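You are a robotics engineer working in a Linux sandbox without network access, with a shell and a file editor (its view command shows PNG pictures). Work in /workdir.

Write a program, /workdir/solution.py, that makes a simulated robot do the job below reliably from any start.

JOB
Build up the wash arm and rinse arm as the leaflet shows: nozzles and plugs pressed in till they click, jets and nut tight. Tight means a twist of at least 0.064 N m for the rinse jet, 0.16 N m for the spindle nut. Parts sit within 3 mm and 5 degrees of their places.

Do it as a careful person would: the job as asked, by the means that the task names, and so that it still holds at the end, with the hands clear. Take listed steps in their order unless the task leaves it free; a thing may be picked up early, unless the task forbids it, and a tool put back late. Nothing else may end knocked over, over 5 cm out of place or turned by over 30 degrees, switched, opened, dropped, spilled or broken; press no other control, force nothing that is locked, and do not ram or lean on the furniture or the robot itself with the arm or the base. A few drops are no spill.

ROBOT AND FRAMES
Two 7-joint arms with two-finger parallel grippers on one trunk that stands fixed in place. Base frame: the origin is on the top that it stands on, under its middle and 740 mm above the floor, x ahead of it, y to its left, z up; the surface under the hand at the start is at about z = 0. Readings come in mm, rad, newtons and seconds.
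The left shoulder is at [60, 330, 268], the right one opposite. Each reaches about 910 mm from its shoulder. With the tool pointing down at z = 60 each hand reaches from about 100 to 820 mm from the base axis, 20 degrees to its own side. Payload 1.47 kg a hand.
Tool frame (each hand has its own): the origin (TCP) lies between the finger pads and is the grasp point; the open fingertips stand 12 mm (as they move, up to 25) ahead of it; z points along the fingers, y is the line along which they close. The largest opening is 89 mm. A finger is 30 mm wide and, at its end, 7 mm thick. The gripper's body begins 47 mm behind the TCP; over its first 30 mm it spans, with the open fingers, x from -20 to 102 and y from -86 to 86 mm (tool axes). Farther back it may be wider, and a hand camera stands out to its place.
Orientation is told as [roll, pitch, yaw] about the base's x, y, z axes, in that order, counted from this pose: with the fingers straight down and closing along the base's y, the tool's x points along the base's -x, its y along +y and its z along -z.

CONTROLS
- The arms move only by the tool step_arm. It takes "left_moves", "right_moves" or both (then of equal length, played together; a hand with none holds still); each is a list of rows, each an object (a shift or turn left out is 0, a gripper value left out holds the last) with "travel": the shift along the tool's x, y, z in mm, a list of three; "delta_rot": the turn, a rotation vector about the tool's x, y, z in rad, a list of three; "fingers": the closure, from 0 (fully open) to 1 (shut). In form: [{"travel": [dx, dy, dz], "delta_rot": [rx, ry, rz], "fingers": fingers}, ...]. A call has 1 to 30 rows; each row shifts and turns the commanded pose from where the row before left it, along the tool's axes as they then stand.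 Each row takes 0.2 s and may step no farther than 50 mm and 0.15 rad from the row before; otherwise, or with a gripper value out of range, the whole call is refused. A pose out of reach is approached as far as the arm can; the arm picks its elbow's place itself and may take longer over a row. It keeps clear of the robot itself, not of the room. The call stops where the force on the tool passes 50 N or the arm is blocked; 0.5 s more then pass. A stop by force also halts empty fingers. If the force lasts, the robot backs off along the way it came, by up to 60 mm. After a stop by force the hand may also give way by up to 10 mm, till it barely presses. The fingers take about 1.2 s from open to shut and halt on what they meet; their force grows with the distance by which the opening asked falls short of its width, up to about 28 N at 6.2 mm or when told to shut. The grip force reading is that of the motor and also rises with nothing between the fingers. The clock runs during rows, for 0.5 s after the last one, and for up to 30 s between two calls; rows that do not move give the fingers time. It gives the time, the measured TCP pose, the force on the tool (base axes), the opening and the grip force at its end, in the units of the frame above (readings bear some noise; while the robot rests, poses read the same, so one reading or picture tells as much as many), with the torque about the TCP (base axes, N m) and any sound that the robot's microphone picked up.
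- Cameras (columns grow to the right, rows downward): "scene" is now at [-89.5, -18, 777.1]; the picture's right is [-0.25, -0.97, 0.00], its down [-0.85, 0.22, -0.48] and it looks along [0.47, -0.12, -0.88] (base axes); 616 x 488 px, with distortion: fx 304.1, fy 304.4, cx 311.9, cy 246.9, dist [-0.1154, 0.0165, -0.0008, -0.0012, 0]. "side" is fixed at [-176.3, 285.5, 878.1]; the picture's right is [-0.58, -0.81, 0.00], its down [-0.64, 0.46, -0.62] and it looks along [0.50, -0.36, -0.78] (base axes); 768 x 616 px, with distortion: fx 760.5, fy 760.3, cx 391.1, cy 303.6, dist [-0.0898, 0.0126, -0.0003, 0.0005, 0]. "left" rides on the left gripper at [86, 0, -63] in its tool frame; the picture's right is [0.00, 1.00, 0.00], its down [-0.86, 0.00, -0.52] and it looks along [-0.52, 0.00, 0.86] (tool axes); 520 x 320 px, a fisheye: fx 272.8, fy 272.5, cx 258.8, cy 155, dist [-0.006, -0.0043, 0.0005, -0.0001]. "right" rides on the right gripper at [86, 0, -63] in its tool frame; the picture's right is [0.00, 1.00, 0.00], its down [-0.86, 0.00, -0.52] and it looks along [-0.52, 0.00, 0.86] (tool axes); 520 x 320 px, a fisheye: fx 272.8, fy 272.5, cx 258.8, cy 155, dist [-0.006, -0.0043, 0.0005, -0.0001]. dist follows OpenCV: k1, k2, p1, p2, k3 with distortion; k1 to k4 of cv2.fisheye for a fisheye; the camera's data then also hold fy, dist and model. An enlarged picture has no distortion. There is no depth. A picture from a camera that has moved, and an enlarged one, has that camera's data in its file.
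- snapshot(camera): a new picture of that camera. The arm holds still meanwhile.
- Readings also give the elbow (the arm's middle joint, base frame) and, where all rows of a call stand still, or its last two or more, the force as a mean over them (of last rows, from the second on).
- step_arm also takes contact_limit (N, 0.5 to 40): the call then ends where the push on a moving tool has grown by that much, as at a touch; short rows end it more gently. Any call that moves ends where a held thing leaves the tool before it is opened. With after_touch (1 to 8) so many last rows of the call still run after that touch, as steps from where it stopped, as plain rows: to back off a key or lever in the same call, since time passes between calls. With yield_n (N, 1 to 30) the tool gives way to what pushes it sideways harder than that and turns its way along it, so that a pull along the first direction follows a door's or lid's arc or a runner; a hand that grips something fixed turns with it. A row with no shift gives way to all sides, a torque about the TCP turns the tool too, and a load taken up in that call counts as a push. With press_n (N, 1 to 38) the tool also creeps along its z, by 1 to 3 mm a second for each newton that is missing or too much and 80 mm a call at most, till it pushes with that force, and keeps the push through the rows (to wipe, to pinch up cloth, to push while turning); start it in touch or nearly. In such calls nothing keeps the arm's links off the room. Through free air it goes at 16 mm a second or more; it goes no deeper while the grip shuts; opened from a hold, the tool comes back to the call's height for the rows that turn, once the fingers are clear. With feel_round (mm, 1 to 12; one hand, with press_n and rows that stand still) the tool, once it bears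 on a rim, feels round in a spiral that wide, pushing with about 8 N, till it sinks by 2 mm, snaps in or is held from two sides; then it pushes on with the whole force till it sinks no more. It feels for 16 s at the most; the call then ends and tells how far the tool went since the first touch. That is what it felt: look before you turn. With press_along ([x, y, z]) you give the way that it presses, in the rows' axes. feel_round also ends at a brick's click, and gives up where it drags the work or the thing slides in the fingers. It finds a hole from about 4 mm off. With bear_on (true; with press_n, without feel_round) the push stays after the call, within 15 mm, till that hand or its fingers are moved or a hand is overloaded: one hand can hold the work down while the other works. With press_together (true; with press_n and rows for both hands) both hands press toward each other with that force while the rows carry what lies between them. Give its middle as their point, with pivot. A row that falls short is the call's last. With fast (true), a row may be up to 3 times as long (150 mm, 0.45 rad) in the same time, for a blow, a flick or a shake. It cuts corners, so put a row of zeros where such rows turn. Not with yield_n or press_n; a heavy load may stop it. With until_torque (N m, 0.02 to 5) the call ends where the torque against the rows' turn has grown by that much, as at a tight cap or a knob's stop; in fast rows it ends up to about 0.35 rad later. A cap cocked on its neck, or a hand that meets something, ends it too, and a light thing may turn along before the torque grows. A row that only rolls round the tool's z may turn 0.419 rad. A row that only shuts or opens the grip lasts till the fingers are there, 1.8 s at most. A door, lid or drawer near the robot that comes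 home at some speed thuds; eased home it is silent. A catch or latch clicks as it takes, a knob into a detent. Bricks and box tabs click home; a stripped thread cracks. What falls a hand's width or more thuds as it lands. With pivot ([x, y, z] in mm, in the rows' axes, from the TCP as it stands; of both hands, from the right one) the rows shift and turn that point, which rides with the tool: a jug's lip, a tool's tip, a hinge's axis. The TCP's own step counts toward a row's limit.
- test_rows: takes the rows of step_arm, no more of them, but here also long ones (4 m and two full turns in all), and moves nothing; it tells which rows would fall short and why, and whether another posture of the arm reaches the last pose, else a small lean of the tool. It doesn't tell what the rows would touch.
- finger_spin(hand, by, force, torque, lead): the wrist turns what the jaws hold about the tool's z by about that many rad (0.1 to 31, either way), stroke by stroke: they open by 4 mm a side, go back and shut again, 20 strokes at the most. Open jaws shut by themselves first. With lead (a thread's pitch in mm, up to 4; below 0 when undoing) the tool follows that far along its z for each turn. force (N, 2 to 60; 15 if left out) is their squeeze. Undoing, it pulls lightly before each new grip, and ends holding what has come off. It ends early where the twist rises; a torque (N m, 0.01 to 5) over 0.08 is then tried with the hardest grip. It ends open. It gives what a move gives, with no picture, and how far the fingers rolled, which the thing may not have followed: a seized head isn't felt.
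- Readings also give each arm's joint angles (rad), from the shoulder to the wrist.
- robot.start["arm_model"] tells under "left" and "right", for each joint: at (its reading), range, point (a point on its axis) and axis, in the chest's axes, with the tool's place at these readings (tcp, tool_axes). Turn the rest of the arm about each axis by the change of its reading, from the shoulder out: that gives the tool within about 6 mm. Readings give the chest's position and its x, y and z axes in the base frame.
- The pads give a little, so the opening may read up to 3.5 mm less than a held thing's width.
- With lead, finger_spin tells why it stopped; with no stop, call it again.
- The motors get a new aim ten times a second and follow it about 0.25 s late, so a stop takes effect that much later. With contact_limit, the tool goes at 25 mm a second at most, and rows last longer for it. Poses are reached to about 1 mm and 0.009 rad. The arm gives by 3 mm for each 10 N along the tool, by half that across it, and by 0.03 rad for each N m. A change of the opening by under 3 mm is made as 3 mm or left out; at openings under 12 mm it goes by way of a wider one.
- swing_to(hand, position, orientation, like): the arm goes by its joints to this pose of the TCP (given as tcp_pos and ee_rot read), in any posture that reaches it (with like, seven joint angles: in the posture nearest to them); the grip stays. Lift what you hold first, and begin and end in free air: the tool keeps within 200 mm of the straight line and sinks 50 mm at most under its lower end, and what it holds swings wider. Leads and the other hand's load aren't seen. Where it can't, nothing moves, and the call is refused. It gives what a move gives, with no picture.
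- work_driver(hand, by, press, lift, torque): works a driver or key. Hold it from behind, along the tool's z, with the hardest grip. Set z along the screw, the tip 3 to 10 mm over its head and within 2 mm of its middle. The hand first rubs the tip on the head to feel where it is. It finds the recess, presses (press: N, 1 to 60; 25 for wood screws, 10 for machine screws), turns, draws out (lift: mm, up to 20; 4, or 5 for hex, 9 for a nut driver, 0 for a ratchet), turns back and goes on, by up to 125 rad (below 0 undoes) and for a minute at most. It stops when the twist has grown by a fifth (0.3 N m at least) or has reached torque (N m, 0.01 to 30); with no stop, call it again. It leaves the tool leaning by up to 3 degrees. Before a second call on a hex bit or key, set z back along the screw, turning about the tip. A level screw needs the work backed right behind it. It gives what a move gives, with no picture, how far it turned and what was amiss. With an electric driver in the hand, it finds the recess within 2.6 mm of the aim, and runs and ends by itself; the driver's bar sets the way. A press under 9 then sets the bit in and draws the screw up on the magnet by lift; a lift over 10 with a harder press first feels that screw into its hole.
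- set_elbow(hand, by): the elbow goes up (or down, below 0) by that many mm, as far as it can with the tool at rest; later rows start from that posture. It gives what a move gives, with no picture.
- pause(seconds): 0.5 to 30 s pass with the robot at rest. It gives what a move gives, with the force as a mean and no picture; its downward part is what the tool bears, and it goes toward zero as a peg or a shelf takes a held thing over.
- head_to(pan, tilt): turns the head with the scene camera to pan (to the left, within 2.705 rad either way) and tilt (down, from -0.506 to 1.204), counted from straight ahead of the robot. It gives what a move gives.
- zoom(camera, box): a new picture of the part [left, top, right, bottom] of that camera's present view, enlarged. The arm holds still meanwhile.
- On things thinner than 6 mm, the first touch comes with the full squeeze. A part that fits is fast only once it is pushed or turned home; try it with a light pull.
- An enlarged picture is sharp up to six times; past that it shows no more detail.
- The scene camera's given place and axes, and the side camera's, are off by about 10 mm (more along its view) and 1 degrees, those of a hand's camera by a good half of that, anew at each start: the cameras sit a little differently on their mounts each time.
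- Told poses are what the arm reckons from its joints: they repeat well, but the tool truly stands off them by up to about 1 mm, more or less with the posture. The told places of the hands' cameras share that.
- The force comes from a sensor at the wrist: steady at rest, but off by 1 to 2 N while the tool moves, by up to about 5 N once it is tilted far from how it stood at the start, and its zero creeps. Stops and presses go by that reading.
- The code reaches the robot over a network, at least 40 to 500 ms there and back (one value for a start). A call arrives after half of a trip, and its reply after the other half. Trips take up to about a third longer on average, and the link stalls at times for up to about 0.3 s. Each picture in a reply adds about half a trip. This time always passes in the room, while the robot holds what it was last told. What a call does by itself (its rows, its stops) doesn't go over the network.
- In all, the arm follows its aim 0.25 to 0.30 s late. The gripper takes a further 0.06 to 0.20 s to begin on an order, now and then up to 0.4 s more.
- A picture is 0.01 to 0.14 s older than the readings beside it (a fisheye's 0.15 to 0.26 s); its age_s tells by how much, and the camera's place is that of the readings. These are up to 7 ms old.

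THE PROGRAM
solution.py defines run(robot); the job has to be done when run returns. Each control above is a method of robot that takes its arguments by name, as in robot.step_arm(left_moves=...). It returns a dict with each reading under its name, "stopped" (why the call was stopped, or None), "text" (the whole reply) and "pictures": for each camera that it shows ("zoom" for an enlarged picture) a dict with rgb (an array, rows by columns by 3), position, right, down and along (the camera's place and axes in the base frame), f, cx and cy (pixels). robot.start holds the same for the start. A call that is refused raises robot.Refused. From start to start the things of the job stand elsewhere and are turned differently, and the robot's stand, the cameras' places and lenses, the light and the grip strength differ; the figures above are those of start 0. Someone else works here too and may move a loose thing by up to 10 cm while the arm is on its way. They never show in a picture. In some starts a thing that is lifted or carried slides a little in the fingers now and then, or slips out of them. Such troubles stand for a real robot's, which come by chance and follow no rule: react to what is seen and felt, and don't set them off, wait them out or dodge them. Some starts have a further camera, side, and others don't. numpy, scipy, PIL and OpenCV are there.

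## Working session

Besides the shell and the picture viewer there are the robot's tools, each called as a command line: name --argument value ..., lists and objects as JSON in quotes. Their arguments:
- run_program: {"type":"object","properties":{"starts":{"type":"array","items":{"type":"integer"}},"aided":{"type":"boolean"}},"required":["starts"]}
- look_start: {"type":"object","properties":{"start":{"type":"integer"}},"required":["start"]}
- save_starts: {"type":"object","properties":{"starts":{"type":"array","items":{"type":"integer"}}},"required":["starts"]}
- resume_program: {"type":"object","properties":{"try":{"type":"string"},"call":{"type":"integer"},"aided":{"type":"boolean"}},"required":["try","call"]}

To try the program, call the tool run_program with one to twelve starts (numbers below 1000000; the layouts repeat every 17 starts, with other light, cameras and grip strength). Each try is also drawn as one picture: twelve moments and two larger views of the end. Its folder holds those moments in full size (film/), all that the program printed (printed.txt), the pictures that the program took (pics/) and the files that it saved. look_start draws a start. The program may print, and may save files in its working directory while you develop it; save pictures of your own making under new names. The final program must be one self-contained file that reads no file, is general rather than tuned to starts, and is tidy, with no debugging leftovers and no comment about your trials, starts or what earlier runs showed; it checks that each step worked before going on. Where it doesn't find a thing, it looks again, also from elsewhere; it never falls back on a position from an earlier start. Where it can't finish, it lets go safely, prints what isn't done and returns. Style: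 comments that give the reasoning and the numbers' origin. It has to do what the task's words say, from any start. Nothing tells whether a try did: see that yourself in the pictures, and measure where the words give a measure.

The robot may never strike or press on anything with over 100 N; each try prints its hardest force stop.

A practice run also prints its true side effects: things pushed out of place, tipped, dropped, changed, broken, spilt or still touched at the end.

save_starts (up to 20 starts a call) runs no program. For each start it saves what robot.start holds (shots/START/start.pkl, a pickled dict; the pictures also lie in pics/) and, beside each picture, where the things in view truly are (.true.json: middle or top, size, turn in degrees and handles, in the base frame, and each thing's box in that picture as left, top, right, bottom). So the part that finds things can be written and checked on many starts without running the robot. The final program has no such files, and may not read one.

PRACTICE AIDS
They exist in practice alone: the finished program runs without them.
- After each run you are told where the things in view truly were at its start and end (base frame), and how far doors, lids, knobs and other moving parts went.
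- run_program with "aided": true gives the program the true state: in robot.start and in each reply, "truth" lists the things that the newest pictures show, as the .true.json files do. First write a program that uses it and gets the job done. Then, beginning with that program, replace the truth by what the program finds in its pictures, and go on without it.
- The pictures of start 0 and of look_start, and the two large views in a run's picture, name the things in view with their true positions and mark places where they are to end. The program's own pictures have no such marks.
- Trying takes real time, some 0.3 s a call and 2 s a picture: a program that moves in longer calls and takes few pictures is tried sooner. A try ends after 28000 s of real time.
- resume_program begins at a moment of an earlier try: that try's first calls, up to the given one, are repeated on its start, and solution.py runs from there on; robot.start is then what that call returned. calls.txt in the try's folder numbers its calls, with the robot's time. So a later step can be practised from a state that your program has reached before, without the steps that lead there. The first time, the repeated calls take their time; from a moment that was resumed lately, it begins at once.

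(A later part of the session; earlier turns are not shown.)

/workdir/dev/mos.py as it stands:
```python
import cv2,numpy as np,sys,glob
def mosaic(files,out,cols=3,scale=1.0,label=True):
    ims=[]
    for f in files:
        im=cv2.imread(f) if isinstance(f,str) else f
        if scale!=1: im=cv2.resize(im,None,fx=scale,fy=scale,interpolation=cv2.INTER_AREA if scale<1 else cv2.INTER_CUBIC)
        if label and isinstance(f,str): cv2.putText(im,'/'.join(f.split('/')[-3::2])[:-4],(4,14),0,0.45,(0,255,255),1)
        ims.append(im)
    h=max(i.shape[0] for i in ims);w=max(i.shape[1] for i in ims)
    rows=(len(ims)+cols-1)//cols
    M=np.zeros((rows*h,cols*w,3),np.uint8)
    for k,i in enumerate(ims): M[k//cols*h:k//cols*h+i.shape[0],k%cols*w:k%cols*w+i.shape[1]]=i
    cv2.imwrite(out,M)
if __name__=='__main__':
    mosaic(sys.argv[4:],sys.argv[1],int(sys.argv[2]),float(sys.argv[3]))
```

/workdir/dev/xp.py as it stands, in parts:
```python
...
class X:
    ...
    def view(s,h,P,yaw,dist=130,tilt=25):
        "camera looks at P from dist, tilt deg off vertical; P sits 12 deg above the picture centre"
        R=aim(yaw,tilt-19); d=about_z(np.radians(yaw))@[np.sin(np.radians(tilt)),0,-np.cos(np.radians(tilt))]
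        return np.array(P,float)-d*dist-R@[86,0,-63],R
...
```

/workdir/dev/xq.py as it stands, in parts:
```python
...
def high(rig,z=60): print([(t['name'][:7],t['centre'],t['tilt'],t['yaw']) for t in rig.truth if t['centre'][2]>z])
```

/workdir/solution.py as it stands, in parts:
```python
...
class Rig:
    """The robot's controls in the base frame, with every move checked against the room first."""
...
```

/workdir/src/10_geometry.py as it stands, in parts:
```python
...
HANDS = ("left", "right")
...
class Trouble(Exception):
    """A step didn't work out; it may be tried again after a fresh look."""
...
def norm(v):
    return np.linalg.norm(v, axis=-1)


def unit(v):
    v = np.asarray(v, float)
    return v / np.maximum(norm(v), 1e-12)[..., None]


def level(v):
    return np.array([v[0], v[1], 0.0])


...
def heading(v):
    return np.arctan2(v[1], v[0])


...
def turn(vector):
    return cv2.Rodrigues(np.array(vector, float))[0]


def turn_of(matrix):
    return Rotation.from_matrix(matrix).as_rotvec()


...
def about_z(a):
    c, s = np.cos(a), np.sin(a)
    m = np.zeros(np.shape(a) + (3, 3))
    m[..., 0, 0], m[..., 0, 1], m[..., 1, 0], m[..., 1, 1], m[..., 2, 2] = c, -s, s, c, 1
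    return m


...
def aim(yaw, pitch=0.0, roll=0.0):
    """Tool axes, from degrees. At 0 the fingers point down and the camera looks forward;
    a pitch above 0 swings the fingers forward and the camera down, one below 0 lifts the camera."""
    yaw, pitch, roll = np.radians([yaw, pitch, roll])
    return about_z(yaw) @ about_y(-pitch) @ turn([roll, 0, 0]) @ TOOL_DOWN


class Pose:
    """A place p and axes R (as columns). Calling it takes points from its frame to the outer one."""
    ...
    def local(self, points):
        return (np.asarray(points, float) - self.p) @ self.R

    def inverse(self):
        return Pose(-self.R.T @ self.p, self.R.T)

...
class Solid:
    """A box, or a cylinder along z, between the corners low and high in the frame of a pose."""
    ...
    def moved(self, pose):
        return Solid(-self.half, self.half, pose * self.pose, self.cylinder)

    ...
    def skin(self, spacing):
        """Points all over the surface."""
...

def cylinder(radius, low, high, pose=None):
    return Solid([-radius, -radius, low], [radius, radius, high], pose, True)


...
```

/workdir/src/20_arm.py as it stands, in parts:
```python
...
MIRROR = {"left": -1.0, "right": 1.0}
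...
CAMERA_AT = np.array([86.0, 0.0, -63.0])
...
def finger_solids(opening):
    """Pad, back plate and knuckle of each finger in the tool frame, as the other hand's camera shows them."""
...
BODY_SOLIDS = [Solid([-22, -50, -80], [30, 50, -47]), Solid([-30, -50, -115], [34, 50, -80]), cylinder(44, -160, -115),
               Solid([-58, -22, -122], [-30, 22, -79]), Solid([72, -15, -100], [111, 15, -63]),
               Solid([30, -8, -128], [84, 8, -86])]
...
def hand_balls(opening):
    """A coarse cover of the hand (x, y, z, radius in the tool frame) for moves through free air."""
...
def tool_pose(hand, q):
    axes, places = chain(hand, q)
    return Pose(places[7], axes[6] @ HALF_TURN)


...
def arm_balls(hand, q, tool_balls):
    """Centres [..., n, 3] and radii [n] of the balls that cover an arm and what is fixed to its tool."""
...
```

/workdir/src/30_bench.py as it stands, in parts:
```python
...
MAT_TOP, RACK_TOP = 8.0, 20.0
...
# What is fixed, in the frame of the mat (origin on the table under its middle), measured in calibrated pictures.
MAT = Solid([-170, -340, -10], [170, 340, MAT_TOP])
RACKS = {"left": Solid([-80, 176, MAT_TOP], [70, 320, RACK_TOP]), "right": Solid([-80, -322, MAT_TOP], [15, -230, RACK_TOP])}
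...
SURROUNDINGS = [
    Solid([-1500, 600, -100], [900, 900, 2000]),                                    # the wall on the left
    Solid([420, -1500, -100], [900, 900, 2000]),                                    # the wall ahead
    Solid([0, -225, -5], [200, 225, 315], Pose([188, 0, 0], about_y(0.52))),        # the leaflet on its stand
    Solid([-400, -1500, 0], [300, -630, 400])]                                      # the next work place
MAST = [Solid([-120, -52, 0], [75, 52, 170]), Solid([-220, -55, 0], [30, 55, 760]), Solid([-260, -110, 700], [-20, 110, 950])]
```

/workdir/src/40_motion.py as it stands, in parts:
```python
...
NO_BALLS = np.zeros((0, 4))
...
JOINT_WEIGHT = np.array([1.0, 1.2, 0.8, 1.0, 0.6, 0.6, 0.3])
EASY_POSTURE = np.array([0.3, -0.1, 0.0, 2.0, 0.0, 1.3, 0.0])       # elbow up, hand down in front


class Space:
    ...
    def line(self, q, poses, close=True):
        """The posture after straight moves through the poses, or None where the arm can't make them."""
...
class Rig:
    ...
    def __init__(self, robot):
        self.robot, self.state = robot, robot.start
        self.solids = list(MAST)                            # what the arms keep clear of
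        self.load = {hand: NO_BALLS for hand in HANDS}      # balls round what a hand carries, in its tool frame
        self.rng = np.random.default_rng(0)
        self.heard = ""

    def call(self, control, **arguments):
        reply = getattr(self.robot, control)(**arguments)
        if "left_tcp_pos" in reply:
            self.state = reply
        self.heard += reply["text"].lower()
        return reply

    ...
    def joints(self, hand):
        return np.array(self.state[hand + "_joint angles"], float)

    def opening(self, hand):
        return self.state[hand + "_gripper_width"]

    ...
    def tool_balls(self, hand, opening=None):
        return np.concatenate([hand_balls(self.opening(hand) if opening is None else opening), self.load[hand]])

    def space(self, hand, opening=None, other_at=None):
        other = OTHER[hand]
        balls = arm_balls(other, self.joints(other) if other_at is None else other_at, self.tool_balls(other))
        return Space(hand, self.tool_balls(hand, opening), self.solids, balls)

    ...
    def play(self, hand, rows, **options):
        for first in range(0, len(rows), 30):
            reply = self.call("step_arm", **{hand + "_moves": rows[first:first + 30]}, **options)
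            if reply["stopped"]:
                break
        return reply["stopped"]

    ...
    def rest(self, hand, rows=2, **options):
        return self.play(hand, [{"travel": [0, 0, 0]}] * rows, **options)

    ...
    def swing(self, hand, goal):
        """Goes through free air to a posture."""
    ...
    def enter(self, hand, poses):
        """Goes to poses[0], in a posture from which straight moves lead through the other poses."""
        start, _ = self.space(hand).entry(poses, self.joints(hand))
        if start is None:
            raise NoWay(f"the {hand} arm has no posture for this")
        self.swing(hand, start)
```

View /tmp/a.png

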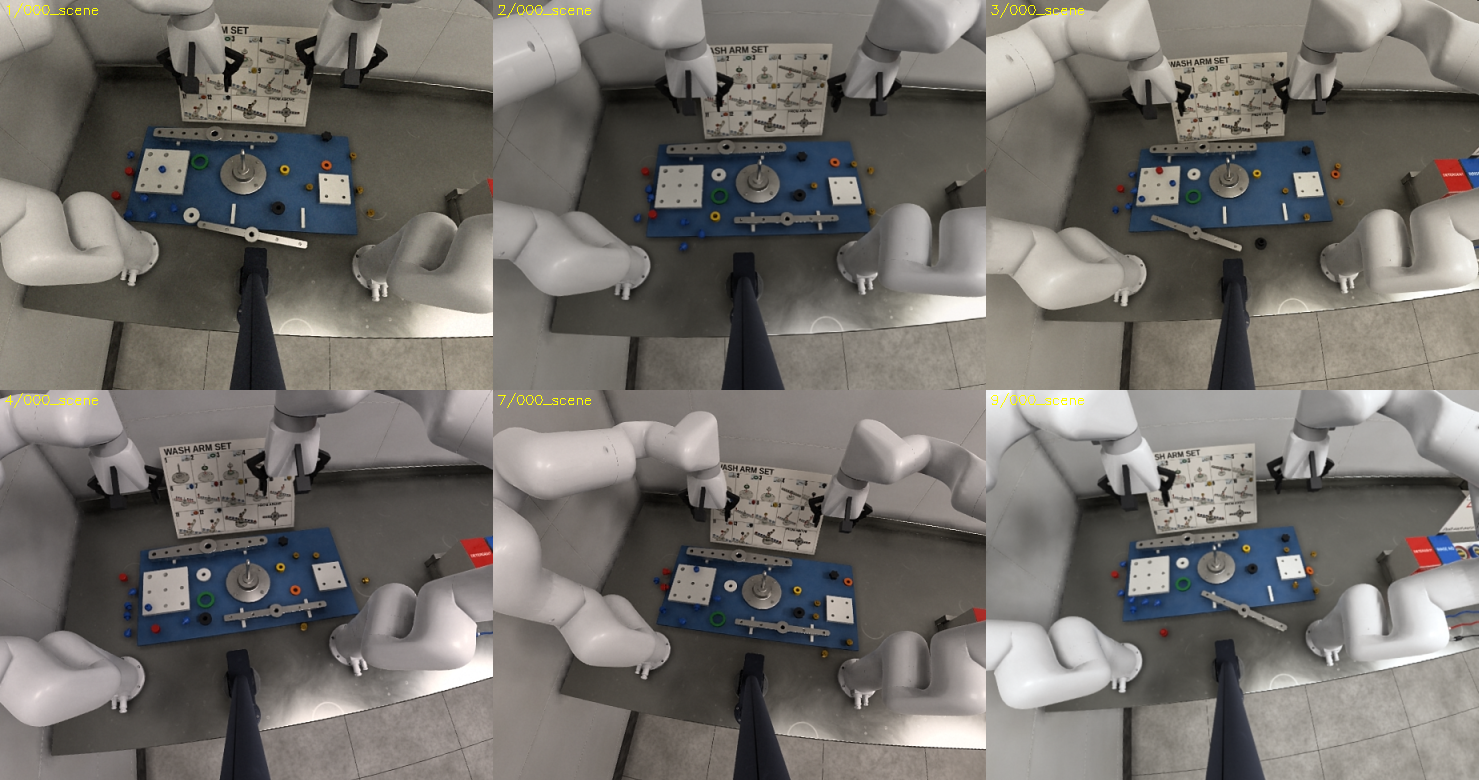

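```bash
cd /workdir && cat > src/50_vision.py <<'E'


# ---------------------------------------------------------------- pictures

class Camera:
    """A camera's lens, and what calibration adds: its true seat on the mount and the colour of its white."""

    def __init__(self, name, data):
        self.name, self.size = name, data["rgb"].shape[1::-1]
        self.matrix = np.array([[data["f"], 0, data["cx"]], [0, data["fy"], data["cy"]], [0, 0, 1]])
        self.distortion, self.fisheye = np.array(data["dist"], float), data["model"] == "fisheye"
        self.mount, self.white = Pose([0, 0, 0]), np.ones(3)

    def pixels(self, points):
        """Where points, given in the camera's frame, fall in its plain (distorted) view."""
        project = cv2.fisheye.projectPoints if self.fisheye else cv2.projectPoints
        return project(points.reshape(-1, 1, 3), np.zeros(3), np.zeros(3), self.matrix, self.distortion)[0].reshape(-1, 2)


def told_pose(data):
    u, _, vt = np.linalg.svd(np.stack([data["right"], data["down"], data["along"]], 1))
    return Pose(data["position"], u @ vt)


class Picture:
    """A picture without distortion. `hidden` marks the pixels that the robot itself covers."""

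    def __init__(self, rgb, pose, f, centre):
        self.rgb, self.pose, self.f, self.centre = rgb, pose, f, np.array(centre, float)
        self.hidden = np.zeros(rgb.shape[:2], np.uint8)

    def project(self, points):
        c = self.pose.local(points)
        return self.f * c[..., :2] / np.maximum(c[..., 2:], 1.0) + self.centre

    def rays(self, uv):
        return np.concatenate([(uv - self.centre) / self.f, np.ones(np.shape(uv)[:-1] + (1,))], -1) @ self.pose.R.T

    def hit(self, uv, z):
        """Where the lines of sight meet the level z."""
        rays = self.rays(np.asarray(uv, float))
        return self.pose.p + rays * (z - self.pose.p[2]) / rays[..., 2:]

    def scale(self, point):
        """Pixels per mm at a point."""
        return self.f / max(self.pose.local(point)[2], 1.0)

    @staticmethod
    def sample(image, uv, outside=0):
        uv = uv.astype(np.float32)
        return cv2.remap(image, uv[..., 0], uv[..., 1], cv2.INTER_LINEAR, borderValue=outside)

    def cover(self, bodies, margin):
        """`hidden`, and with it the pixels of convex bodies (each a set of points), widened by so many pixels."""
        mask = self.hidden.copy()
        for points in bodies:
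            points = points[self.pose.local(points)[:, 2] > 8]
            if len(points) > 2:
                hull = cv2.convexHull(self.project(points).clip(-8000, 8000).astype(np.int32))
                cv2.fillConvexPoly(mask, hull, 255)
                cv2.polylines(mask, [hull], True, 255, 1 + 2 * int(margin))
        return mask

    def shows(self, uv, mask=None):
        return self.sample(self.hidden if mask is None else mask, uv.reshape(1, -1, 2), 255)[0] == 0


def overhead(pictures, low, high, scale):
    """Joins pictures taken from one place into one that looks straight down from there, so that things on the
    table have the same size all over it: `scale` pixels per mm, between the corners low and high."""
    eye = pictures[0].pose.p
    whole = Picture(np.zeros((int((high[0] - low[0]) * scale), int((high[1] - low[1]) * scale), 3), np.float32),
                    Pose(eye, [[0, -1, 0], [-1, 0, 0], [0, 0, -1]]), eye[2] * scale,
                    [(high[1] - eye[1]) * scale, (high[0] - eye[0]) * scale])
    table = whole.hit(np.moveaxis(np.indices(whole.hidden.shape)[::-1], 0, -1), 0.0)
    best = np.zeros(whole.hidden.shape)
    for picture in pictures:
        uv = picture.project(table)
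        depth = np.minimum(uv, np.array(picture.hidden.shape[::-1]) - 1 - uv).min(-1)
        chosen = (depth > best) & (picture.sample(picture.hidden, uv) == 0)
        whole.rgb[chosen], best[chosen] = picture.sample(picture.rgb, uv)[chosen], depth[chosen]
    whole.hidden[best == 0] = 255
    return whole


def ramp(value, low, high):
    return np.clip((value - low) / (high - low), 0, 1)


def blueness(rgb):
    return ramp(np.log((rgb[..., 2] + 8) / (rgb[..., 0] + 8)), 0.25, 0.6)


def whiteness(rgb):
    return 1 - blueness(rgb)


def find_rectangle(picture, signal, size, z, middle, span, yaws):
    """The pose of the level rectangle, within `span` of a place, that holds most of a signal and has least of it round."""
    step, best = 2.0, (-np.inf, None)
    along = np.arange(-span - max(size) / 2 - 20, span + max(size) / 2 + 20, step)
    grid = np.stack(np.meshgrid(along, along, [0], indexing="ij"), -1)[:, :, 0]
    inner, outer = [tuple(2 * int((s + extra) / step / 2) + 1 for s in size[::-1]) for extra in (0, 30)]
    for yaw in yaws:
        frame = Pose([middle[0], middle[1], z], about_z(yaw))
        uv = picture.project(frame(grid))
        value = (signal(picture.sample(picture.rgb, uv)) - 0.5) * (picture.sample(picture.hidden, uv, 255) == 0)
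        score = 2 * cv2.boxFilter(value, -1, inner, normalize=False) - cv2.boxFilter(value, -1, outer, normalize=False)
        score[np.abs(grid).max(-1) > span] = -np.inf
        if score.max() > best[0]:
            best = score.max(), Pose(frame(grid.reshape(-1, 3)[score.argmax()]), frame.R)
    return best[1]


# ---------------------------------------------------------------- fitting outlines

def outline(picture, bodies, spacing):
    """Points on the outline of a union of convex bodies, `spacing` pixels apart, and their outward normals in the picture."""
    hulls = []
    for points in bodies:
        uv = picture.project(points)
        order = cv2.convexHull(uv.astype(np.float32), returnPoints=False).ravel()
        sides = np.roll(uv[order], -1, 0) - uv[order]
        hulls.append((points[order], uv[order], unit(sides[:, ::-1] * [1, -1]), norm(sides)))
    found, normals = [], []
    for i, (corners, _, outward, lengths) in enumerate(hulls):
        ends = np.cumsum(lengths)
        along = np.arange(spacing / 2, min(ends[-1], 8000), spacing)
        k = np.searchsorted(ends, along)
        points = corners[k] + (1 - (ends[k] - along) / lengths[k])[:, None] * (np.roll(corners, -1, 0)[k] - corners[k])
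        uv, free = picture.project(points), np.ones(len(k), bool)
        for _, other, other_outward, _ in hulls[:i] + hulls[i + 1:]:
            free &= (uv @ other_outward.T - (other * other_outward).sum(1)).max(1) > 1.5
        found.append(points[free])
        normals.append(outward[k][free])
    return np.concatenate(found), np.concatenate(normals)


def find_edges(picture, signal, uv, normals, reach):
    """Looks along each normal, `reach` pixels either way, for where the signal drops most. The edge is then put
    at the middle of the change in plain colour there, as blur doesn't shift that. Gives the places and the drops."""
    along = np.arange(-reach - 5, reach + 6)
    colours = picture.sample(picture.rgb, uv[:, None] + along[:, None] * normals[:, None])
    value = np.cumsum(signal(colours), 1)
    drop = (value[:, 4:-6] - value[:, :-10] - value[:, 9:-1] + value[:, 5:-5]) / 4
    best = (drop * (1 - 0.3 * (along[5:-5] / reach) ** 2)).argmax(1)
    rows, near = np.arange(len(uv))[:, None], best[:, None] + np.arange(2, 9)
    change = ((colours[rows, near + 1] - colours[rows, near - 1]) ** 2).sum(-1) ** 1.5 + 1e-6
    return uv + ((change * along[near]).sum(1) / change.sum(1))[:, None] * normals, drop[rows[:, 0], best]


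class Edges:
    """Edges found in a picture for points of a model. Each edge and the camera span a plane that its point has to lie in."""

    def __init__(self, picture, mask, pose, features, reach):
        self.eye, scale = picture.pose.p, picture.scale(pose.p)
        points, planes, drops = [np.zeros((0, 3))], [np.zeros((0, 3))], [np.zeros(0)]
        for bodies, signal, spacing in features:
            found, normals = outline(picture, [pose(body) for body in bodies], max(spacing * scale, 2.5))
            uv = picture.project(found)
            shown = picture.shows(uv + 4 * normals, mask) & picture.shows(uv - 4 * normals, mask)
            if shown.any():
                uv, drop = find_edges(picture, signal, uv[shown], normals[shown], max(2, int(reach * scale)))
                points.append(pose.local(found[shown]))
                planes.append(unit(np.cross(picture.rays(uv), picture.rays(uv + normals[shown, ::-1] * [-1, 1]))))
                drops.append(drop)
        self.points, self.planes = np.concatenate(points), np.concatenate(planes)
        self.weights = ramp(np.concatenate(drops), 0.08, 0.3)

    def misses(self, pose):
        return ((pose(self.points) - self.eye) * self.planes).sum(1)


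def stiffness(shift, twist, axes=np.eye(3)):
    """How firmly a pose is known, from its likely errors along (mm) and about (rad) three axes."""
    spread = np.r_[np.broadcast_to(shift, 3), np.broadcast_to(twist, 3)]
    both = np.kron(np.eye(2), axes)
    return both @ np.diag(spread ** -2.0) @ both.T


def fit(views, features, start, firmness, reaches=(5, 2.5, 1.2, 0.8)):
    """Moves a model from `start` till its outlines lie on the edges in the views (pairs of picture and mask).
    Gives the pose, the share of the outline that has an edge on it, and the edges."""
    pose = start
    for reach in reaches:
        edges = [Edges(picture, mask, pose, features, reach) for picture, mask in views]
        planes, weights = np.concatenate([e.planes for e in edges]), np.concatenate([e.weights for e in edges])
        if len(weights) < 8:
            return start, 0.0, edges
        noise = max(0.15, reach / 4)
        for _ in range(4):
            misses = np.concatenate([e.misses(pose) for e in edges])
            slopes = np.c_[planes, np.cross(np.concatenate([e.points for e in edges]) @ pose.R.T, planes)]
            # Neighbouring edges err together, so that about six of them tell as much as a single one would.
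            weighted = slopes.T * weights / (noise ** 2 + misses ** 2) / 6
            off = np.r_[pose.p - start.p, turn_of(pose.R @ start.R.T)]
            step = -np.linalg.solve(weighted @ slopes + firmness, weighted @ misses + firmness @ off)
            pose = Pose(pose.p + step[:3], turn(step[3:]) @ pose.R)
    misses = np.concatenate([e.misses(pose) for e in edges])
    return pose, float(np.mean(weights / (1 + (misses / (0.45 * reaches[-1])) ** 4))), edges
E
cat > src/60_looking.py <<'E'


# ---------------------------------------------------------------- looking

def corners(solid):
    return solid.pose(np.array(list(np.ndindex(2, 2, 2))) * 2 * solid.half - solid.half)


def view_pose(target, axes, distance, aside=24.0):
    """The tool pose from which the hand's camera has a target at some distance, `aside` degrees off the fingers' direction."""
    sight = axes @ [-np.sin(np.radians(aside)), 0, np.cos(np.radians(aside))]
    return Pose(target - distance * sight - axes @ CAMERA_AT, axes)


class Eyes:
    """Takes pictures, and calibrates the cameras on the bench."""

    def __init__(self, rig):
        self.rig, self.bench = rig, None
        self.cameras = {name: Camera(name, rig.robot.start["pictures"][name]) for name in ("scene",) + HANDS}
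        self.seat = {hand: rig.pose(hand).inverse() * told_pose(rig.robot.start["pictures"][hand]) for hand in HANDS}
        self.head = None

    def told(self, name):
        return self.head if name == "scene" else self.rig.pose(name) * self.seat[name]

    def zoom(self, name, box):
        camera = self.cameras[name]
        data = self.rig.call("zoom", camera=name, box=[int(v) for v in box])["pictures"]["zoom"]
        rgb = cv2.GaussianBlur(data["rgb"].astype(np.float32), (0, 0), 0.9) / camera.white.astype(np.float32)
        picture = Picture(rgb, told_pose(data) * camera.mount, data["f"], [data["cx"], data["cy"]])
        picture.hidden = picture.cover(self.robot_bodies(name), 4)
        return picture

    def robot_bodies(self, name):
        """The robot's own parts that may come into a camera's view, each as a set of points."""
        bodies = [corners(solid) for solid in MAST[:1]] if name == "scene" else []
        for hand in HANDS:
            solids = finger_solids(self.rig.opening(hand)) + ([] if hand == name else BODY_SOLIDS)
            bodies += [self.rig.pose(hand)(corners(solid)) for solid in solids]
            if hand != name:
                bodies += [centre + radius * BALL for centre, radius in zip(*arm_balls(hand, self.rig.joints(hand), NO_BALLS))]
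        return bodies

    def shoot(self, name, target, radius):
        """An enlarged picture of what lies within `radius` of a point."""
        camera = self.cameras[name]
        seen = (self.told(name) * camera.mount).local(target)
        middle, half = camera.pixels(seen)[0], camera.matrix[0, 0] * np.arctan(radius / norm(seen))
        half = min(half, min(camera.size) / 2 - 1)
        middle = np.clip(middle, half, np.array(camera.size) - half)
        if name in HANDS:
            self.rig.rest(name, 1)      # a hand's picture is up to 0.26 s old
        return self.zoom(name, np.r_[middle - half, middle + half])

    def panorama(self):
        """The whole work place from the head, out of six enlarged pictures."""
        camera, pictures = self.cameras["scene"], []
        for x in (-135, 110):
            for y in (-410, 0, 410):
                patch = self.bench(corners(Solid([x - 135, y - 215, 0], [x + 135, y + 215, 30])))
                uv = camera.pixels((self.head * camera.mount).local(patch))
                pictures.append(self.zoom("scene", np.r_[np.maximum(uv.min(0), 0), np.minimum(uv.max(0), camera.size)]))
        return overhead(pictures, self.bench.p + [-280, -630, 0], self.bench.p + [260, 620, 0], 1.4)

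    def find_bench(self):
        """Finds the blue mat; the head camera's told place is good for about 25 mm on the table."""
        self.rig.call("head_to", pan=0.0, tilt=1.1)
        self.rig.call("pause", seconds=0.5)
        self.head = told_pose(self.rig.call("snapshot", camera="scene")["pictures"]["scene"])
        picture = self.zoom("scene", [0, 0, *self.cameras["scene"].size])
        picture.hidden[:] = 0
        mat = find_rectangle(picture, blueness, 2 * MAT.half[:2], MAT_TOP, [380, 0], 260, np.radians(np.arange(-30, 31)))
        self.set_bench(Pose(level(mat.p), mat.R), margin=25)

    def set_bench(self, bench, margin=0.0):
        self.bench = bench
        self.rig.room = MAST + [Solid(-s.half - margin, s.half + margin, bench * s.pose) for s in SURROUNDINGS]

    def rack_edges(self, picture, side):
        rack = RACKS[side].moved(self.bench)
        found = find_rectangle(picture, whiteness, 2 * rack.half[:2], RACK_TOP, rack.pose.p, 45, [heading(rack.pose.x)])
        start = Pose(level(found.p - self.bench.R @ RACKS[side].pose.p), self.bench.R)
        middle = Pose(RACKS[side].pose.p)
        return fit([(picture, picture.hidden)], [([middle.local(corners(RACKS[side]))], whiteness, 3)], start * middle,
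                   stiffness(10, 0.03), (8, 4, 2, 1.2, 0.8))

    def calibrate_hand(self, hand):
        """The rack on the hand's side is seen with the wrist turned several ways and from two heights. Only the
        camera's true seat and the rack's true place make all these views agree."""
        camera, rack = self.cameras[hand], RACKS[hand].moved(self.bench)
        size, views = rack.half[0], []
        for yaw, pitch, distance in ((0, 0, 290), (-70, 0, 200), (-130, -10, 260), (-20, -22, 220), (60, 0, 260), (120, 0, 200)):
            try:
                self.rig.go(hand, view_pose(rack.pose.p, aim(yaw * MIRROR[hand], pitch), distance + size - 60, 28))
            except NoWay:
                continue
            picture = self.shoot(hand, rack.pose.p, size * 1.45 + (15 if views else 35))
            seen, share, (edges,) = self.rack_edges(picture, hand)
            if share > 0.5:
                views.append((picture, edges))
                rack = Solid(-rack.half, rack.half, Pose([*seen.p[:2], rack.pose.p[2]], rack.pose.R))
        if len(views) < 3:
            raise Trouble(f"the {hand} camera doesn't find its rack")

        def placed(x):
            return Pose(rack.pose.p + [x[6], x[7], 0], about_z(x[8] / 100) @ rack.pose.R)

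        def misses(x):
            change = Pose(x[:3], turn(x[3:6] / 100))
            return np.concatenate([e.weights * e.misses(p.pose * change.inverse() * p.pose.inverse() * placed(x))
                                   for p, e in views] + [0.03 * x[:6]])

        x = least_squares(misses, np.zeros(9), loss="soft_l1", f_scale=0.3).x
        x = least_squares(misses, x, loss="cauchy", f_scale=0.2).x
        camera.mount = camera.mount * Pose(x[:3], turn(x[3:6] / 100))
        camera.white = camera.white * np.median([self.white_of(p, placed(x), rack.half) for p, _ in views], 0)
        print(hand, x, np.median(np.abs(misses(x))), len(views), camera.white)  #DEV
        return placed(x).p

    @staticmethod
    def white_of(picture, pose, half):
        """The colour of a rack's top, scaled so that it comes out as 200 in each channel."""
        points = pose(np.random.default_rng(0).uniform(-0.8, 0.8, (1, 200, 3)) * [half[0], half[1], 0] + [0, 0, half[2]])
        return np.median(picture.sample(picture.rgb, picture.project(points))[0], 0) / 200

    def calibrate(self):
        places = {hand: self.calibrate_hand(hand) for hand in HANDS}
        for hand in HANDS:
            self.rig.park(hand)
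        plan = {hand: RACKS[hand].pose.p for hand in HANDS}
        axes = about_z(heading(places["left"] - places["right"]) - heading(plan["left"] - plan["right"]))
        self.set_bench(Pose(level(np.mean([places[hand] - axes @ plan[hand] for hand in HANDS], 0)), axes))
        print('bench', self.bench.p, heading(self.bench.x), norm(places["left"] - places["right"]) - norm(plan["left"] - plan["right"]))  #DEV

        camera, picture = self.cameras["scene"], self.panorama()
        mat = find_rectangle(picture, blueness, 2 * MAT.half[:2], MAT_TOP, self.bench.p, 50, np.radians(np.arange(-4, 4.1, 0.5)) + heading(axes[:, 0]))
        features = [([corners(MAT)], blueness, 8)] + [([corners(rack)], whiteness, 3) for rack in RACKS.values()]
        seen, share, _ = fit([(picture, picture.hidden)], features, Pose(level(mat.p), mat.R), stiffness(15, 0.03), (12, 8, 4, 2, 1.5, 1.5))
        camera.mount = self.head.inverse() * self.bench * seen.inverse() * self.head
        camera.white = self.white_of(picture, seen * RACKS["left"].pose, RACKS["left"].half)
        print('head', camera.mount.p, turn_of(camera.mount.R) * 100, share, camera.white)  #DEV
E
python3 - <<'E'
import re
p='/workdir/src/40_motion.py'; s=open(p).read()
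s=s.replace('''        self.solids = list(MAST)                            # what the arms keep clear of
''','''        self.room, self.work = list(MAST), []               # what the arms keep clear of: the fixed and the built
''').replace("self.tool_balls(hand, opening), self.solids, balls)","self.tool_balls(hand, opening), self.room + self.work, balls)")
s+='''
    def go(self, hand, goal):
        """Goes through free air to a pose: straight where that is safe, else by the joints."""
        if self.space(hand).line(self.joints(hand), [goal], close=False) is None:
            self.enter(hand, [goal])
        elif self.play(hand, self.rows(hand, goal)):
            raise Trouble(f"the {hand} arm met something on its way")

    def park(self, hand):
        """Takes an arm out of the other's way and out of the head's view."""
        if np.abs(self.joints(hand) - PARKED)[:6].max() > 0.1:
            self.swing(hand, np.r_[PARKED[:6], np.clip(self.joints(hand)[6], -2.5, 2.5)])
'''
s=s.replace('''EASY_POSTURE = np.array([0.3, -0.1, 0.0, 2.0, 0.0, 1.3, 0.0])       # elbow up, hand down in front
''','''EASY_POSTURE = np.array([0.3, -0.1, 0.0, 2.0, 0.0, 1.3, 0.0])       # elbow up, hand down in front
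PARKED = np.array([0.1, -0.35, 0.0, 1.8, 0.0, 1.65, 0.0])           # hand high up ahead of its own shoulder
''')
open(p,'w').write(s)
p='/workdir/src/10_geometry.py'; s=open(p).read()
s=s.replace('''def cylinder(radius''','''BALL = unit(Solid([-1, -1, -1], [1, 1, 1]).skin(0.9))      # points all over a ball of radius 1


def cylinder(radius''')
open(p,'w').write(s)
p='/workdir/src/30_bench.py'; s=open(p).read()
s=s.replace("MAT = Solid([-170, -340, -10], [170, 340, MAT_TOP])","MAT = Solid([-170, -340, 0], [170, 340, MAT_TOP])")
open(p,'w').write(s)
E
cat > /tmp/t.py <<'E'
exec(''.join(open(f'/workdir/src/{n}.py').read() for n in ('10_geometry','20_arm','30_bench','40_motion')))
np.set_printoptions(precision=2,suppress=True,linewidth=160)
for h in HANDS:
  for q in (PARKED,[0.1,-0.2,0,1.8,0,1.55,0],[0.0,-0.2,0,1.9,0,1.45,0],[-0.15,-0.2,0,1.9,0,1.45,0]):
    T=tool_pose(h,q); c,r=arm_balls(h,np.array(q),hand_balls(88)); print(h,T.p,T.z,T.x,(c[:,1]+r).max(),(c[:,0]+r).max())
E
python3 /tmp/t.py
```

```text
left [423.88 293.49 436.02] [ 0.04 -0.   -1.  ] [ 0.99 -0.1   0.04] 470.7070111681958 538.9926057308103
left [469.73 288.89 385.63] [-0.01  0.   -1.  ] [ 0.99 -0.1  -0.01] 466.2748695406906 588.9402434392765
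left [476.8  330.   350.88] [-0.01  0.   -1.  ] [ 1.    0.   -0.01] 466.0 596.4741683112982
left [472.12 392.29 350.88] [-0.01 -0.   -1.  ] [ 0.99  0.15 -0.01] 489.5740124864173 590.7533225817308
right [ 423.88 -293.49  436.02] [ 0.04  0.   -1.  ] [0.99 0.1  0.04] -191.52856387932658 538.9926057308103
right [ 469.73 -288.89  385.63] [-0.01 -0.   -1.  ] [ 0.99  0.1  -0.01] -190.66463458316014 588.9402434392765
right [ 476.8  -330.    350.88] [-0.01  0.   -1.  ] [ 1.    0.   -0.01] -189.0 596.4741683112982
right [ 472.12 -392.29  350.88] [-0.01  0.   -1.  ] [ 0.99 -0.15 -0.01] -188.28542116964837 590.7533225817308
```

```bash
cd /workdir && cat > dev/trace.py <<'E'


# ---- development tracing (not part of the final program)
import pickle, time, traceback
np.set_printoptions(precision=2, suppress=True, linewidth=170)
LOG = []; OUT = open('trace.txt', 'w'); CALLS = [0]; T0 = time.time()
def say(*a): print(f'[{CALLS[0]}]', *a, file=OUT, flush=True)
_call = Rig.call
def _traced(s, control, **a):
    CALLS[0] += 1
    try: r = _call(s, control, **a)
    except s.robot.Refused as e: say('   REFUSED', control, str(e)[:150]); raise
    if r.get('stopped'): say('   STOP', control, r['stopped'][:110])
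    for l in r['text'].split('\n'):
        if l.startswith('heard'): say('   >>', l)
    return r
Rig.call = _traced
_zoom = Eyes.zoom
def _zoomed(s, name, box):
    p = _zoom(s, name, box)
    LOG.append(dict(call=CALLS[0], name=name, pose=(p.pose.p, p.pose.R), f=p.f, centre=p.centre, white=s.cameras[name].white, hidden=cv2.imencode('.png', p.hidden)[1],
                    tool={h: (s.rig.pose(h).p, s.rig.pose(h).R, s.rig.opening(h)) for h in HANDS}, bench=None if s.bench is None else (s.bench.p, s.bench.R)))
    p.index = len(LOG) - 1
    return p
Eyes.zoom = _zoomed
def save_log(): pickle.dump(LOG, open('log.pkl', 'wb'))
E
cat > dev/build.sh <<'E'
#!/bin/bash
# usage: dev/build.sh runfile   (src + tracing + runfile; #DEV prints go to trace.txt)
cd /workdir && cat src/*.py | sed -E '/#DEV/s/\bprint\(/say(/' > solution.py && cat dev/trace.py "$1" >> solution.py && python3 -c "import ast;ast.parse(open('solution.py').read())"
E
cat > /tmp/r.py <<'E'
def run(robot):
    rig=Rig(robot); eyes=Eyes(rig)
    try:
        eyes.find_bench(); say(eyes.bench.p,heading(eyes.bench.x))
        for h in HANDS: rig.park(h)
        eyes.calibrate(); eyes.panorama()
        print('time',rig.state['time_s'],CALLS,time.time()-T0)
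    finally: save_log()
E
dev/build.sh /tmp/r.py
```

```text
(no output)
```

run_program --starts '[0,1]'

```text
start 0: the program crashed; ended at 73 s after 53 calls; force stops 0; side effects: none; picture: runs/023_start0/film.png
truly, at the start (base frame, mm): arm manifold middle [370.0, -100.0, 77.0], turned -90.0 degrees; seal ring middle [315.0, 25.0, 12.0], turned 90.0 degrees; thrust washer middle [405.0, 25.0, 12.0], turned 90.0 degrees; wash arm middle [496.0, -14.0, 29.0], turned -90.0 degrees; bearing bush middle [232.0, 39.0, 24.0], turned 179.0 degrees; spacer sleeve middle [234.0, -116.0, 16.0], turned -29.0 degrees; rinse arm middle [178.0, -152.0, 9.0], turned 92.0 degrees; top washer middle [294.0, -523.0, 4.0], turned -58.0 degrees; wash nozzle middle [229.0, 252.0, 11.0], turned 171.0 degrees; wash nozzle middle [243.0, 152.0, 19.0], turned 9.0 degrees; wash nozzle middle [269.0, 99.0, 19.0], turned -69.0 degrees; wash nozzle middle [310.0, 279.0, 11.0], turned 55.0 degrees; wash nozzle middle [362.0, 297.0, 11.0], turned 164.0 degrees; wash nozzle middle [418.0, 273.0, 11.0], turned 90.0 degrees; end plug middle [192.0, 98.0, 13.0], turned -68.0 degrees; end plug middle [266.0, 201.0, 21.0], turned -86.0 degrees
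truly, at the end (base frame, mm): arm manifold middle [370.0, -100.0, 77.0], turned -90.0 degrees; seal ring middle [315.0, 25.0, 12.0], turned 90.0 degrees; thrust washer middle [405.0, 25.0, 12.0], turned 90.0 degrees; wash arm middle [496.0, -14.0, 29.0], turned -90.0 degrees; bearing bush middle [232.0, 39.0, 24.0], turned 179.0 degrees; spacer sleeve middle [234.0, -116.0, 16.0], turned -29.0 degrees; rinse arm middle [178.0, -152.0, 9.0], turned 92.0 degrees; top washer middle [294.0, -523.0, 4.0], turned -58.0 degrees; wash nozzle middle [229.0, 252.0, 11.0], turned 171.0 degrees; wash nozzle middle [243.0, 152.0, 19.0], turned 9.0 degrees; wash nozzle middle [269.0, 99.0, 19.0], turned -69.0 degrees; wash nozzle middle [310.0, 279.0, 11.0], turned 55.0 degrees; wash nozzle middle [362.0, 297.0, 11.0], turned 164.0 degrees; wash nozzle middle [418.0, 273.0, 11.0], turned 90.0 degrees; end plug middle [192.0, 98.0, 13.0], turned -68.0 degrees; end plug middle [266.0, 201.0, 21.0], turned -86.0 degrees
Traceback (most recent call last):
  File "solution.py", line 950, in run
    eyes.calibrate(); eyes.panorama()
    ~~~~~~~~~~~~~~^^
  File "solution.py", line 906, in calibrate
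    self.rig.park(hand)
    ~~~~~~~~~~~~~^^^^^^
  File "solution.py", line 576, in park
    self.swing(hand, np.r_[PARKED[:6], np.clip(self.joints(hand)[6], -2.5, 2.5)])
    ~~~~~~~~~~^^^^^^^^^^^^^^^^^^^^^^^^^^^^^^^^^^^^^^^^^^^^^^^^^^^^^^^^^^^^^^^^^^^
  File "solution.py", line 539, in swing
    raise NoWay(f"the {hand} arm finds no path")
<run_path>.NoWay: the left arm finds no path

start 1: the program ran to its end; ended at 78 s after 66 calls; force stops 0; side effects: none; picture: runs/023_start1/film.png
truly, at the start (base frame, mm): arm manifold middle [320.0, 50.0, 77.0], turned -90.0 degrees; seal ring middle [355.0, 189.0, 12.0], turned 163.0 degrees; thrust washer middle [177.0, 189.0, 12.0], turned 176.0 degrees; wash arm middle [445.0, 150.0, 29.0], turned -90.0 degrees; bearing bush middle [207.0, -57.0, 24.0], turned -95.0 degrees; spacer sleeve middle [340.0, -75.0, 16.0], turned 90.0 degrees; rinse arm middle [132.0, 13.0, 14.0], turned 83.0 degrees; top washer middle [369.0, -207.0, 12.0], turned -127.0 degrees; wash nozzle middle [195.0, 243.0, 19.0], turned -59.0 degrees; wash nozzle middle [166.0, 375.0, 19.0], turned 46.0 degrees; wash nozzle middle [220.0, 339.0, 19.0], turned -21.0 degrees; wash nozzle middle [368.0, 420.0, 11.0], turned 158.0 degrees; wash nozzle middle [315.0, 298.0, 23.0], turned 90.0 degrees; wash nozzle middle [167.0, 302.0, 19.0], turned -139.0 degrees; end plug middle [306.0, 405.0, 13.0], turned 135.0 degrees; end plug middle [222.0, 426.0, 13.0], turned -128.0 degrees
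truly, at the end (base frame, mm): arm manifold middle [320.0, 50.0, 77.0], turned -90.0 degrees; seal ring middle [355.0, 189.0, 12.0], turned 163.0 degrees; thrust washer middle [177.0, 189.0, 12.0], turned 176.0 degrees; wash arm middle [445.0, 150.0, 29.0], turned -90.0 degrees; bearing bush middle [207.0, -57.0, 24.0], turned -95.0 degrees; spacer sleeve middle [340.0, -75.0, 16.0], turned 90.0 degrees; rinse arm middle [132.0, 13.0, 14.0], turned 83.0 degrees; top washer middle [369.0, -207.0, 12.0], turned -127.0 degrees; wash nozzle middle [195.0, 243.0, 19.0], turned -59.0 degrees; wash nozzle middle [166.0, 375.0, 19.0], turned 46.0 degrees; wash nozzle middle [220.0, 339.0, 19.0], turned -21.0 degrees; wash nozzle middle [368.0, 420.0, 11.0], turned 158.0 degrees; wash nozzle middle [315.0, 298.0, 23.0], turned 90.0 degrees; wash nozzle middle [167.0, 302.0, 19.0], turned -139.0 degrees; end plug middle [306.0, 405.0, 13.0], turned 135.0 degrees; end plug middle [222.0, 426.0, 13.0], turned -128.0 degrees
time 73.9 [66] 75.61314415931702
```

```bash
cd /workdir && cat runs/023_start0/trace.txt runs/023_start1/trace.txt; ls runs/023_start1 runs/023_start1/pics | head -50 | tr '\n' ' '; python3 dev/mos.py /tmp/a.png 6 0.5 $(ls runs/023_start1/pics/*zoom.png | head -18)
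```

```text
[4] [369.15 -90.43   0.  ] 0.03490658503988659
[31] left [ 3.92  7.34  1.62 -0.46  0.47 -0.42  0.27 -9.32 -3.35] 0.09775451561749549 6 [1.02 1.01 0.95]
[53] right [-2.99 -0.24 -9.99  0.28 -0.04  0.84  5.4  -3.63 -4.08] 0.05418087015877404 6 [0.95 0.92 0.86]
[4] [341.06  53.33   0.  ] 0.017453292519943295
[29] left [ -2.78  -2.97 -11.1   -0.72   0.77  -0.29   2.34   6.76  -1.18] 0.12133520930638042 6 [0.85 0.87 0.82]
[50] right [ 0.52 -0.81 12.52  0.31  0.84 -0.39 -4.36  3.61 -0.95] 0.06330731934639289 6 [0.83 0.86 0.81]
[54] bench [320.53  50.28   0.  ] 0.0014889196379201939 0.5403214641357863
[60] head [-6.2   5.72  7.81] [-1.75  0.75 -0.03] 0.709890842630573 [0.92 0.89 0.81]
runs/023_start1: calls.txt film film.png log.pkl pics printed.txt solution.py trace.txt  runs/023_start1/pics: 000_left.json 000_left.png 000_right.json 000_right.png 000_scene.json 000_scene.png 000_side.json 000_side.png 003_scene.json 003_scene.png 004_zoom.json 004_zoom.png 013_zoom.json 013_zoom.png 016_zoom.json 016_zoom.png 020_zoom.json 020_zoom.png 024_zoom.json 024_zoom.png 031_zoom.json 031_zoom.png 035_zoom.json 035_zoom.png 038_zoom.json 038_zoom.png 042_zoom.json 042_zoom.png 045_zoom.json 045_zoom.png 049_zoom.json 049_zoom.png 057_zoom.json 057_zoom.png 060_zoom.json 060_zoom.png 066_zoom.json 066_zoom.png 067_zoom.json 
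```

View /tmp/a.png

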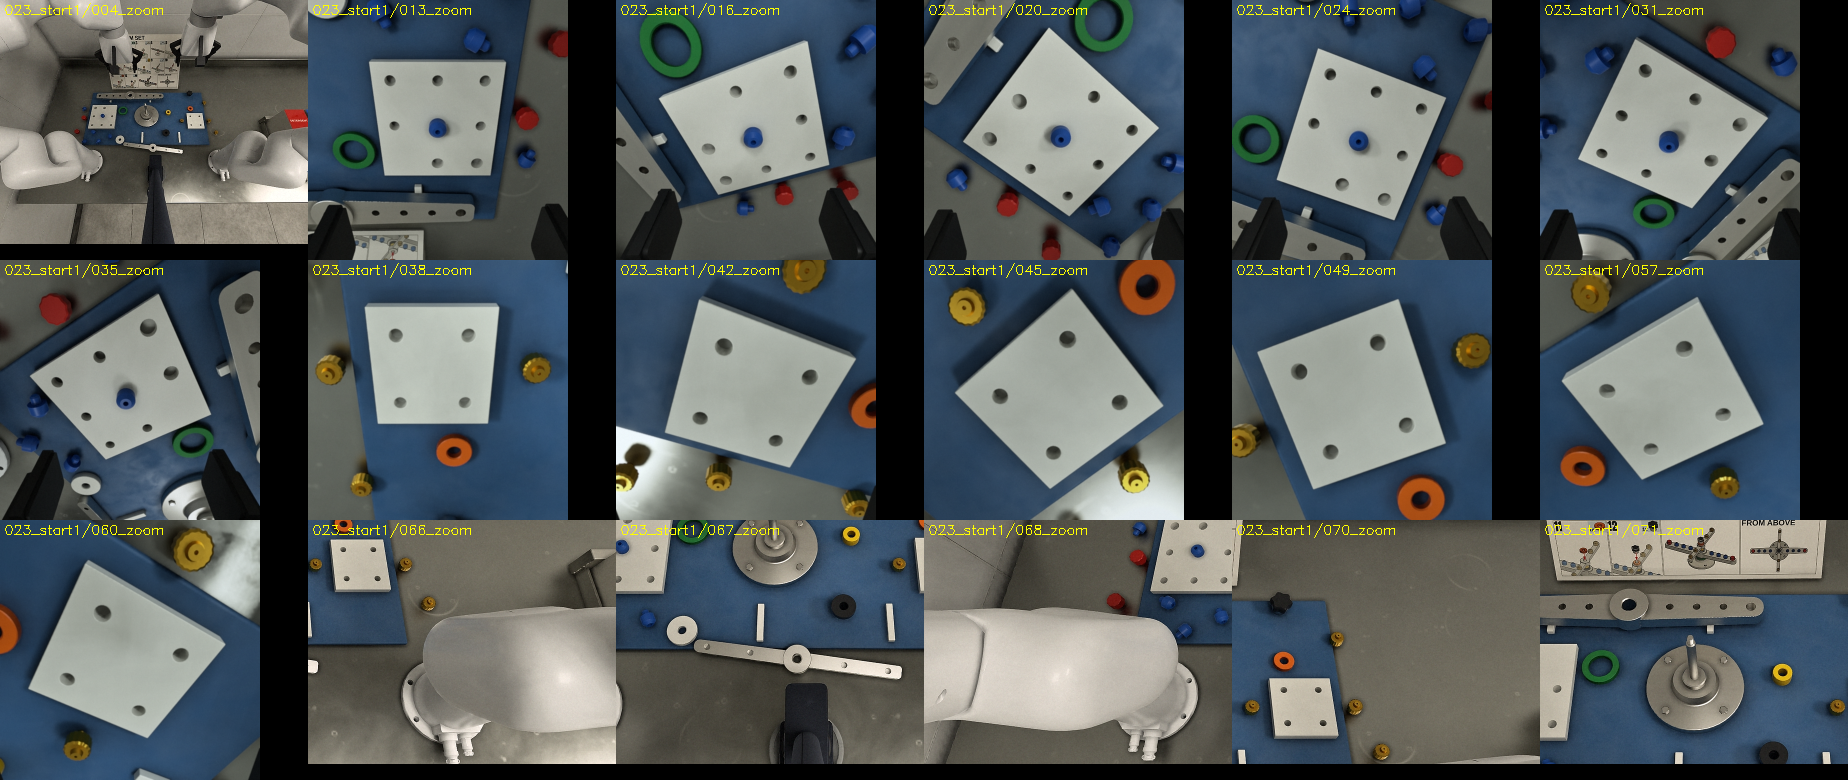

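```bash
cd /workdir && cat > /tmp/t.py <<'E'
exec(''.join(open(f'/workdir/src/{n}.py').read() for n in ('10_geometry','20_arm','30_bench','40_motion')))
np.set_printoptions(precision=2,suppress=True,linewidth=160)
eye=np.array([-90,0,776.])
G=np.array([[x,y,10.] for x in range(130,600,15) for y in range(100,520,15)])
d=unit(G-eye)
def hid(q):
    c,r=arm_balls('left',np.array(q),hand_balls(88)); v=c-eye; t=v@d.T
    return ((norm(v)[:,None]**2-t**2)<r[:,None]**2).any(0).sum()*2.25,(c[:,1]+r).max(),(c[4:,1]-r[4:]).min(),(c[:,0]+r).max(),(c[:,0]-r).min()
print(hid(PARKED))
res=[]
for q1 in np.arange(-0.3,1.3,0.15):
  for q2 in np.arange(-0.9,0.5,0.15):
    for q3 in np.arange(-1.2,0.7,0.15):
      for q4 in (1.3,1.6,1.9):
        q=[q1,q2,q3,q4,0,q4+q2*0-0.15,0]; 
        T=tool_pose('left',q)
        if T.p[2]<380 or T.p[0]<300: continue
        h=hid(q)
        if h[1]<462 and h[2]>170 and h[3]<600: res.append((h,q,T.p,T.z))
res.sort(key=lambda r:r[0][0])
for r in res[:12]: print(np.array(r[0]),np.array(r[1]),r[2],r[3])
for q1 in (-1.57,-0.5,0,0.3,0.6,0.9,1.2,1.57,2.2,3): print(q1,[hid([q1,q2,-q1,1.8,0,1.6,0])[0] for q2 in (-0.9,-0.6,-0.3,0,0.3)])
E
python3 /tmp/t.py
```

```text
(np.float64(173.25), np.float64(470.7070111681958), np.float64(191.52856387932658), np.float64(538.9926057308103), np.float64(-69.20196971052462))
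[ 195.75  457.26  176.47  405.6  -158.72] [ 0.   -0.75  0.15  1.9   0.    1.75  0.  ] [309.64 278.01 504.7 ] [ 0.24  0.07 -0.97]
[ 195.75  457.26  176.47  452.3  -123.02] [ 0.   -0.6   0.15  1.9   0.    1.75  0.  ] [342.21 278.01 464.74] [ 0.1   0.07 -0.99]
[195.75 457.26 176.47 490.8  -91.52] [ 0.   -0.45  0.15  1.9   0.    1.75  0.  ] [368.44 278.01 420.36] [-0.05  0.07 -1.  ]
[ 231.75  433.59  183.95  372.52 -157.92] [-0.15 -0.75  0.15  1.6   0.    1.45  0.  ] [343.43 297.97 690.88] [ 0.74  0.1  -0.67]
[ 231.75  433.59  183.95  412.47 -157.92] [-0.15 -0.75  0.15  1.9   0.    1.75  0.  ] [314.6 315.9 504.7] [ 0.23  0.11 -0.97]
[ 231.75  439.61  185.    383.43 -120.88] [-0.15 -0.6   0.15  1.3   0.    1.15  0.  ] [361.71 288.29 852.73] [ 0.96  0.05 -0.28]
[ 231.75  439.61  185.    449.96 -120.88] [-0.15 -0.6   0.15  1.6   0.    1.45  0.  ] [402.86 306.95 644.97] [ 0.63  0.08 -0.77]
[ 231.75  439.61  185.    458.65 -120.88] [-0.15 -0.6   0.15  1.9   0.    1.75  0.  ] [346.81 320.77 464.74] [ 0.08  0.09 -0.99]
[231.75 446.   186.17 466.03 -90.36] [-0.15 -0.45  0.15  1.3   0.    1.15  0.  ] [444.87 300.85 802.51] [ 0.91  0.04 -0.42]
[231.75 446.   186.17 519.54 -90.36] [-0.15 -0.45  0.15  1.6   0.    1.45  0.  ] [454.84 314.81 590.59] [ 0.51  0.06 -0.86]
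[231.75 446.   186.17 496.71 -90.36] [-0.15 -0.45  0.15  1.9   0.    1.75  0.  ] [372.75 324.69 420.36] [-0.06  0.06 -1.  ]
[ 256.5   420.76  183.23  393.4  -124.75] [-0.3  -0.6   0.15  1.3   0.    1.15  0.  ] [364.56 333.84 852.73] [ 0.94  0.19 -0.28]
-1.57 [np.float64(1658.25), np.float64(798.75), np.float64(261.0), np.float64(236.25), np.float64(229.5)]
-0.5 [np.float64(301.5), np.float64(290.25), np.float64(346.5), np.float64(407.25), np.float64(445.5)]
0 [np.float64(195.75), np.float64(195.75), np.float64(200.25), np.float64(290.25), np.float64(409.5)]
0.3 [np.float64(137.25), np.float64(137.25), np.float64(137.25), np.float64(180.0), np.float64(308.25)]
0.6 [np.float64(108.0), np.float64(108.0), np.float64(108.0), np.float64(108.0), np.float64(200.25)]
0.9 [np.float64(121.5), np.float64(121.5), np.float64(121.5), np.float64(121.5), np.float64(139.5)]
1.2 [np.float64(137.25), np.float64(137.25), np.float64(137.25), np.float64(137.25), np.float64(141.75)]
1.57 [np.float64(159.75), np.float64(159.75), np.float64(159.75), np.float64(159.75), np.float64(159.75)]
2.2 [np.float64(371.25), np.float64(229.5), np.float64(182.25), np.float64(182.25), np.float64(182.25)]
3 [np.float64(490.5), np.float64(396.0), np.float64(159.75), np.float64(148.5), np.float64(148.5)]
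```

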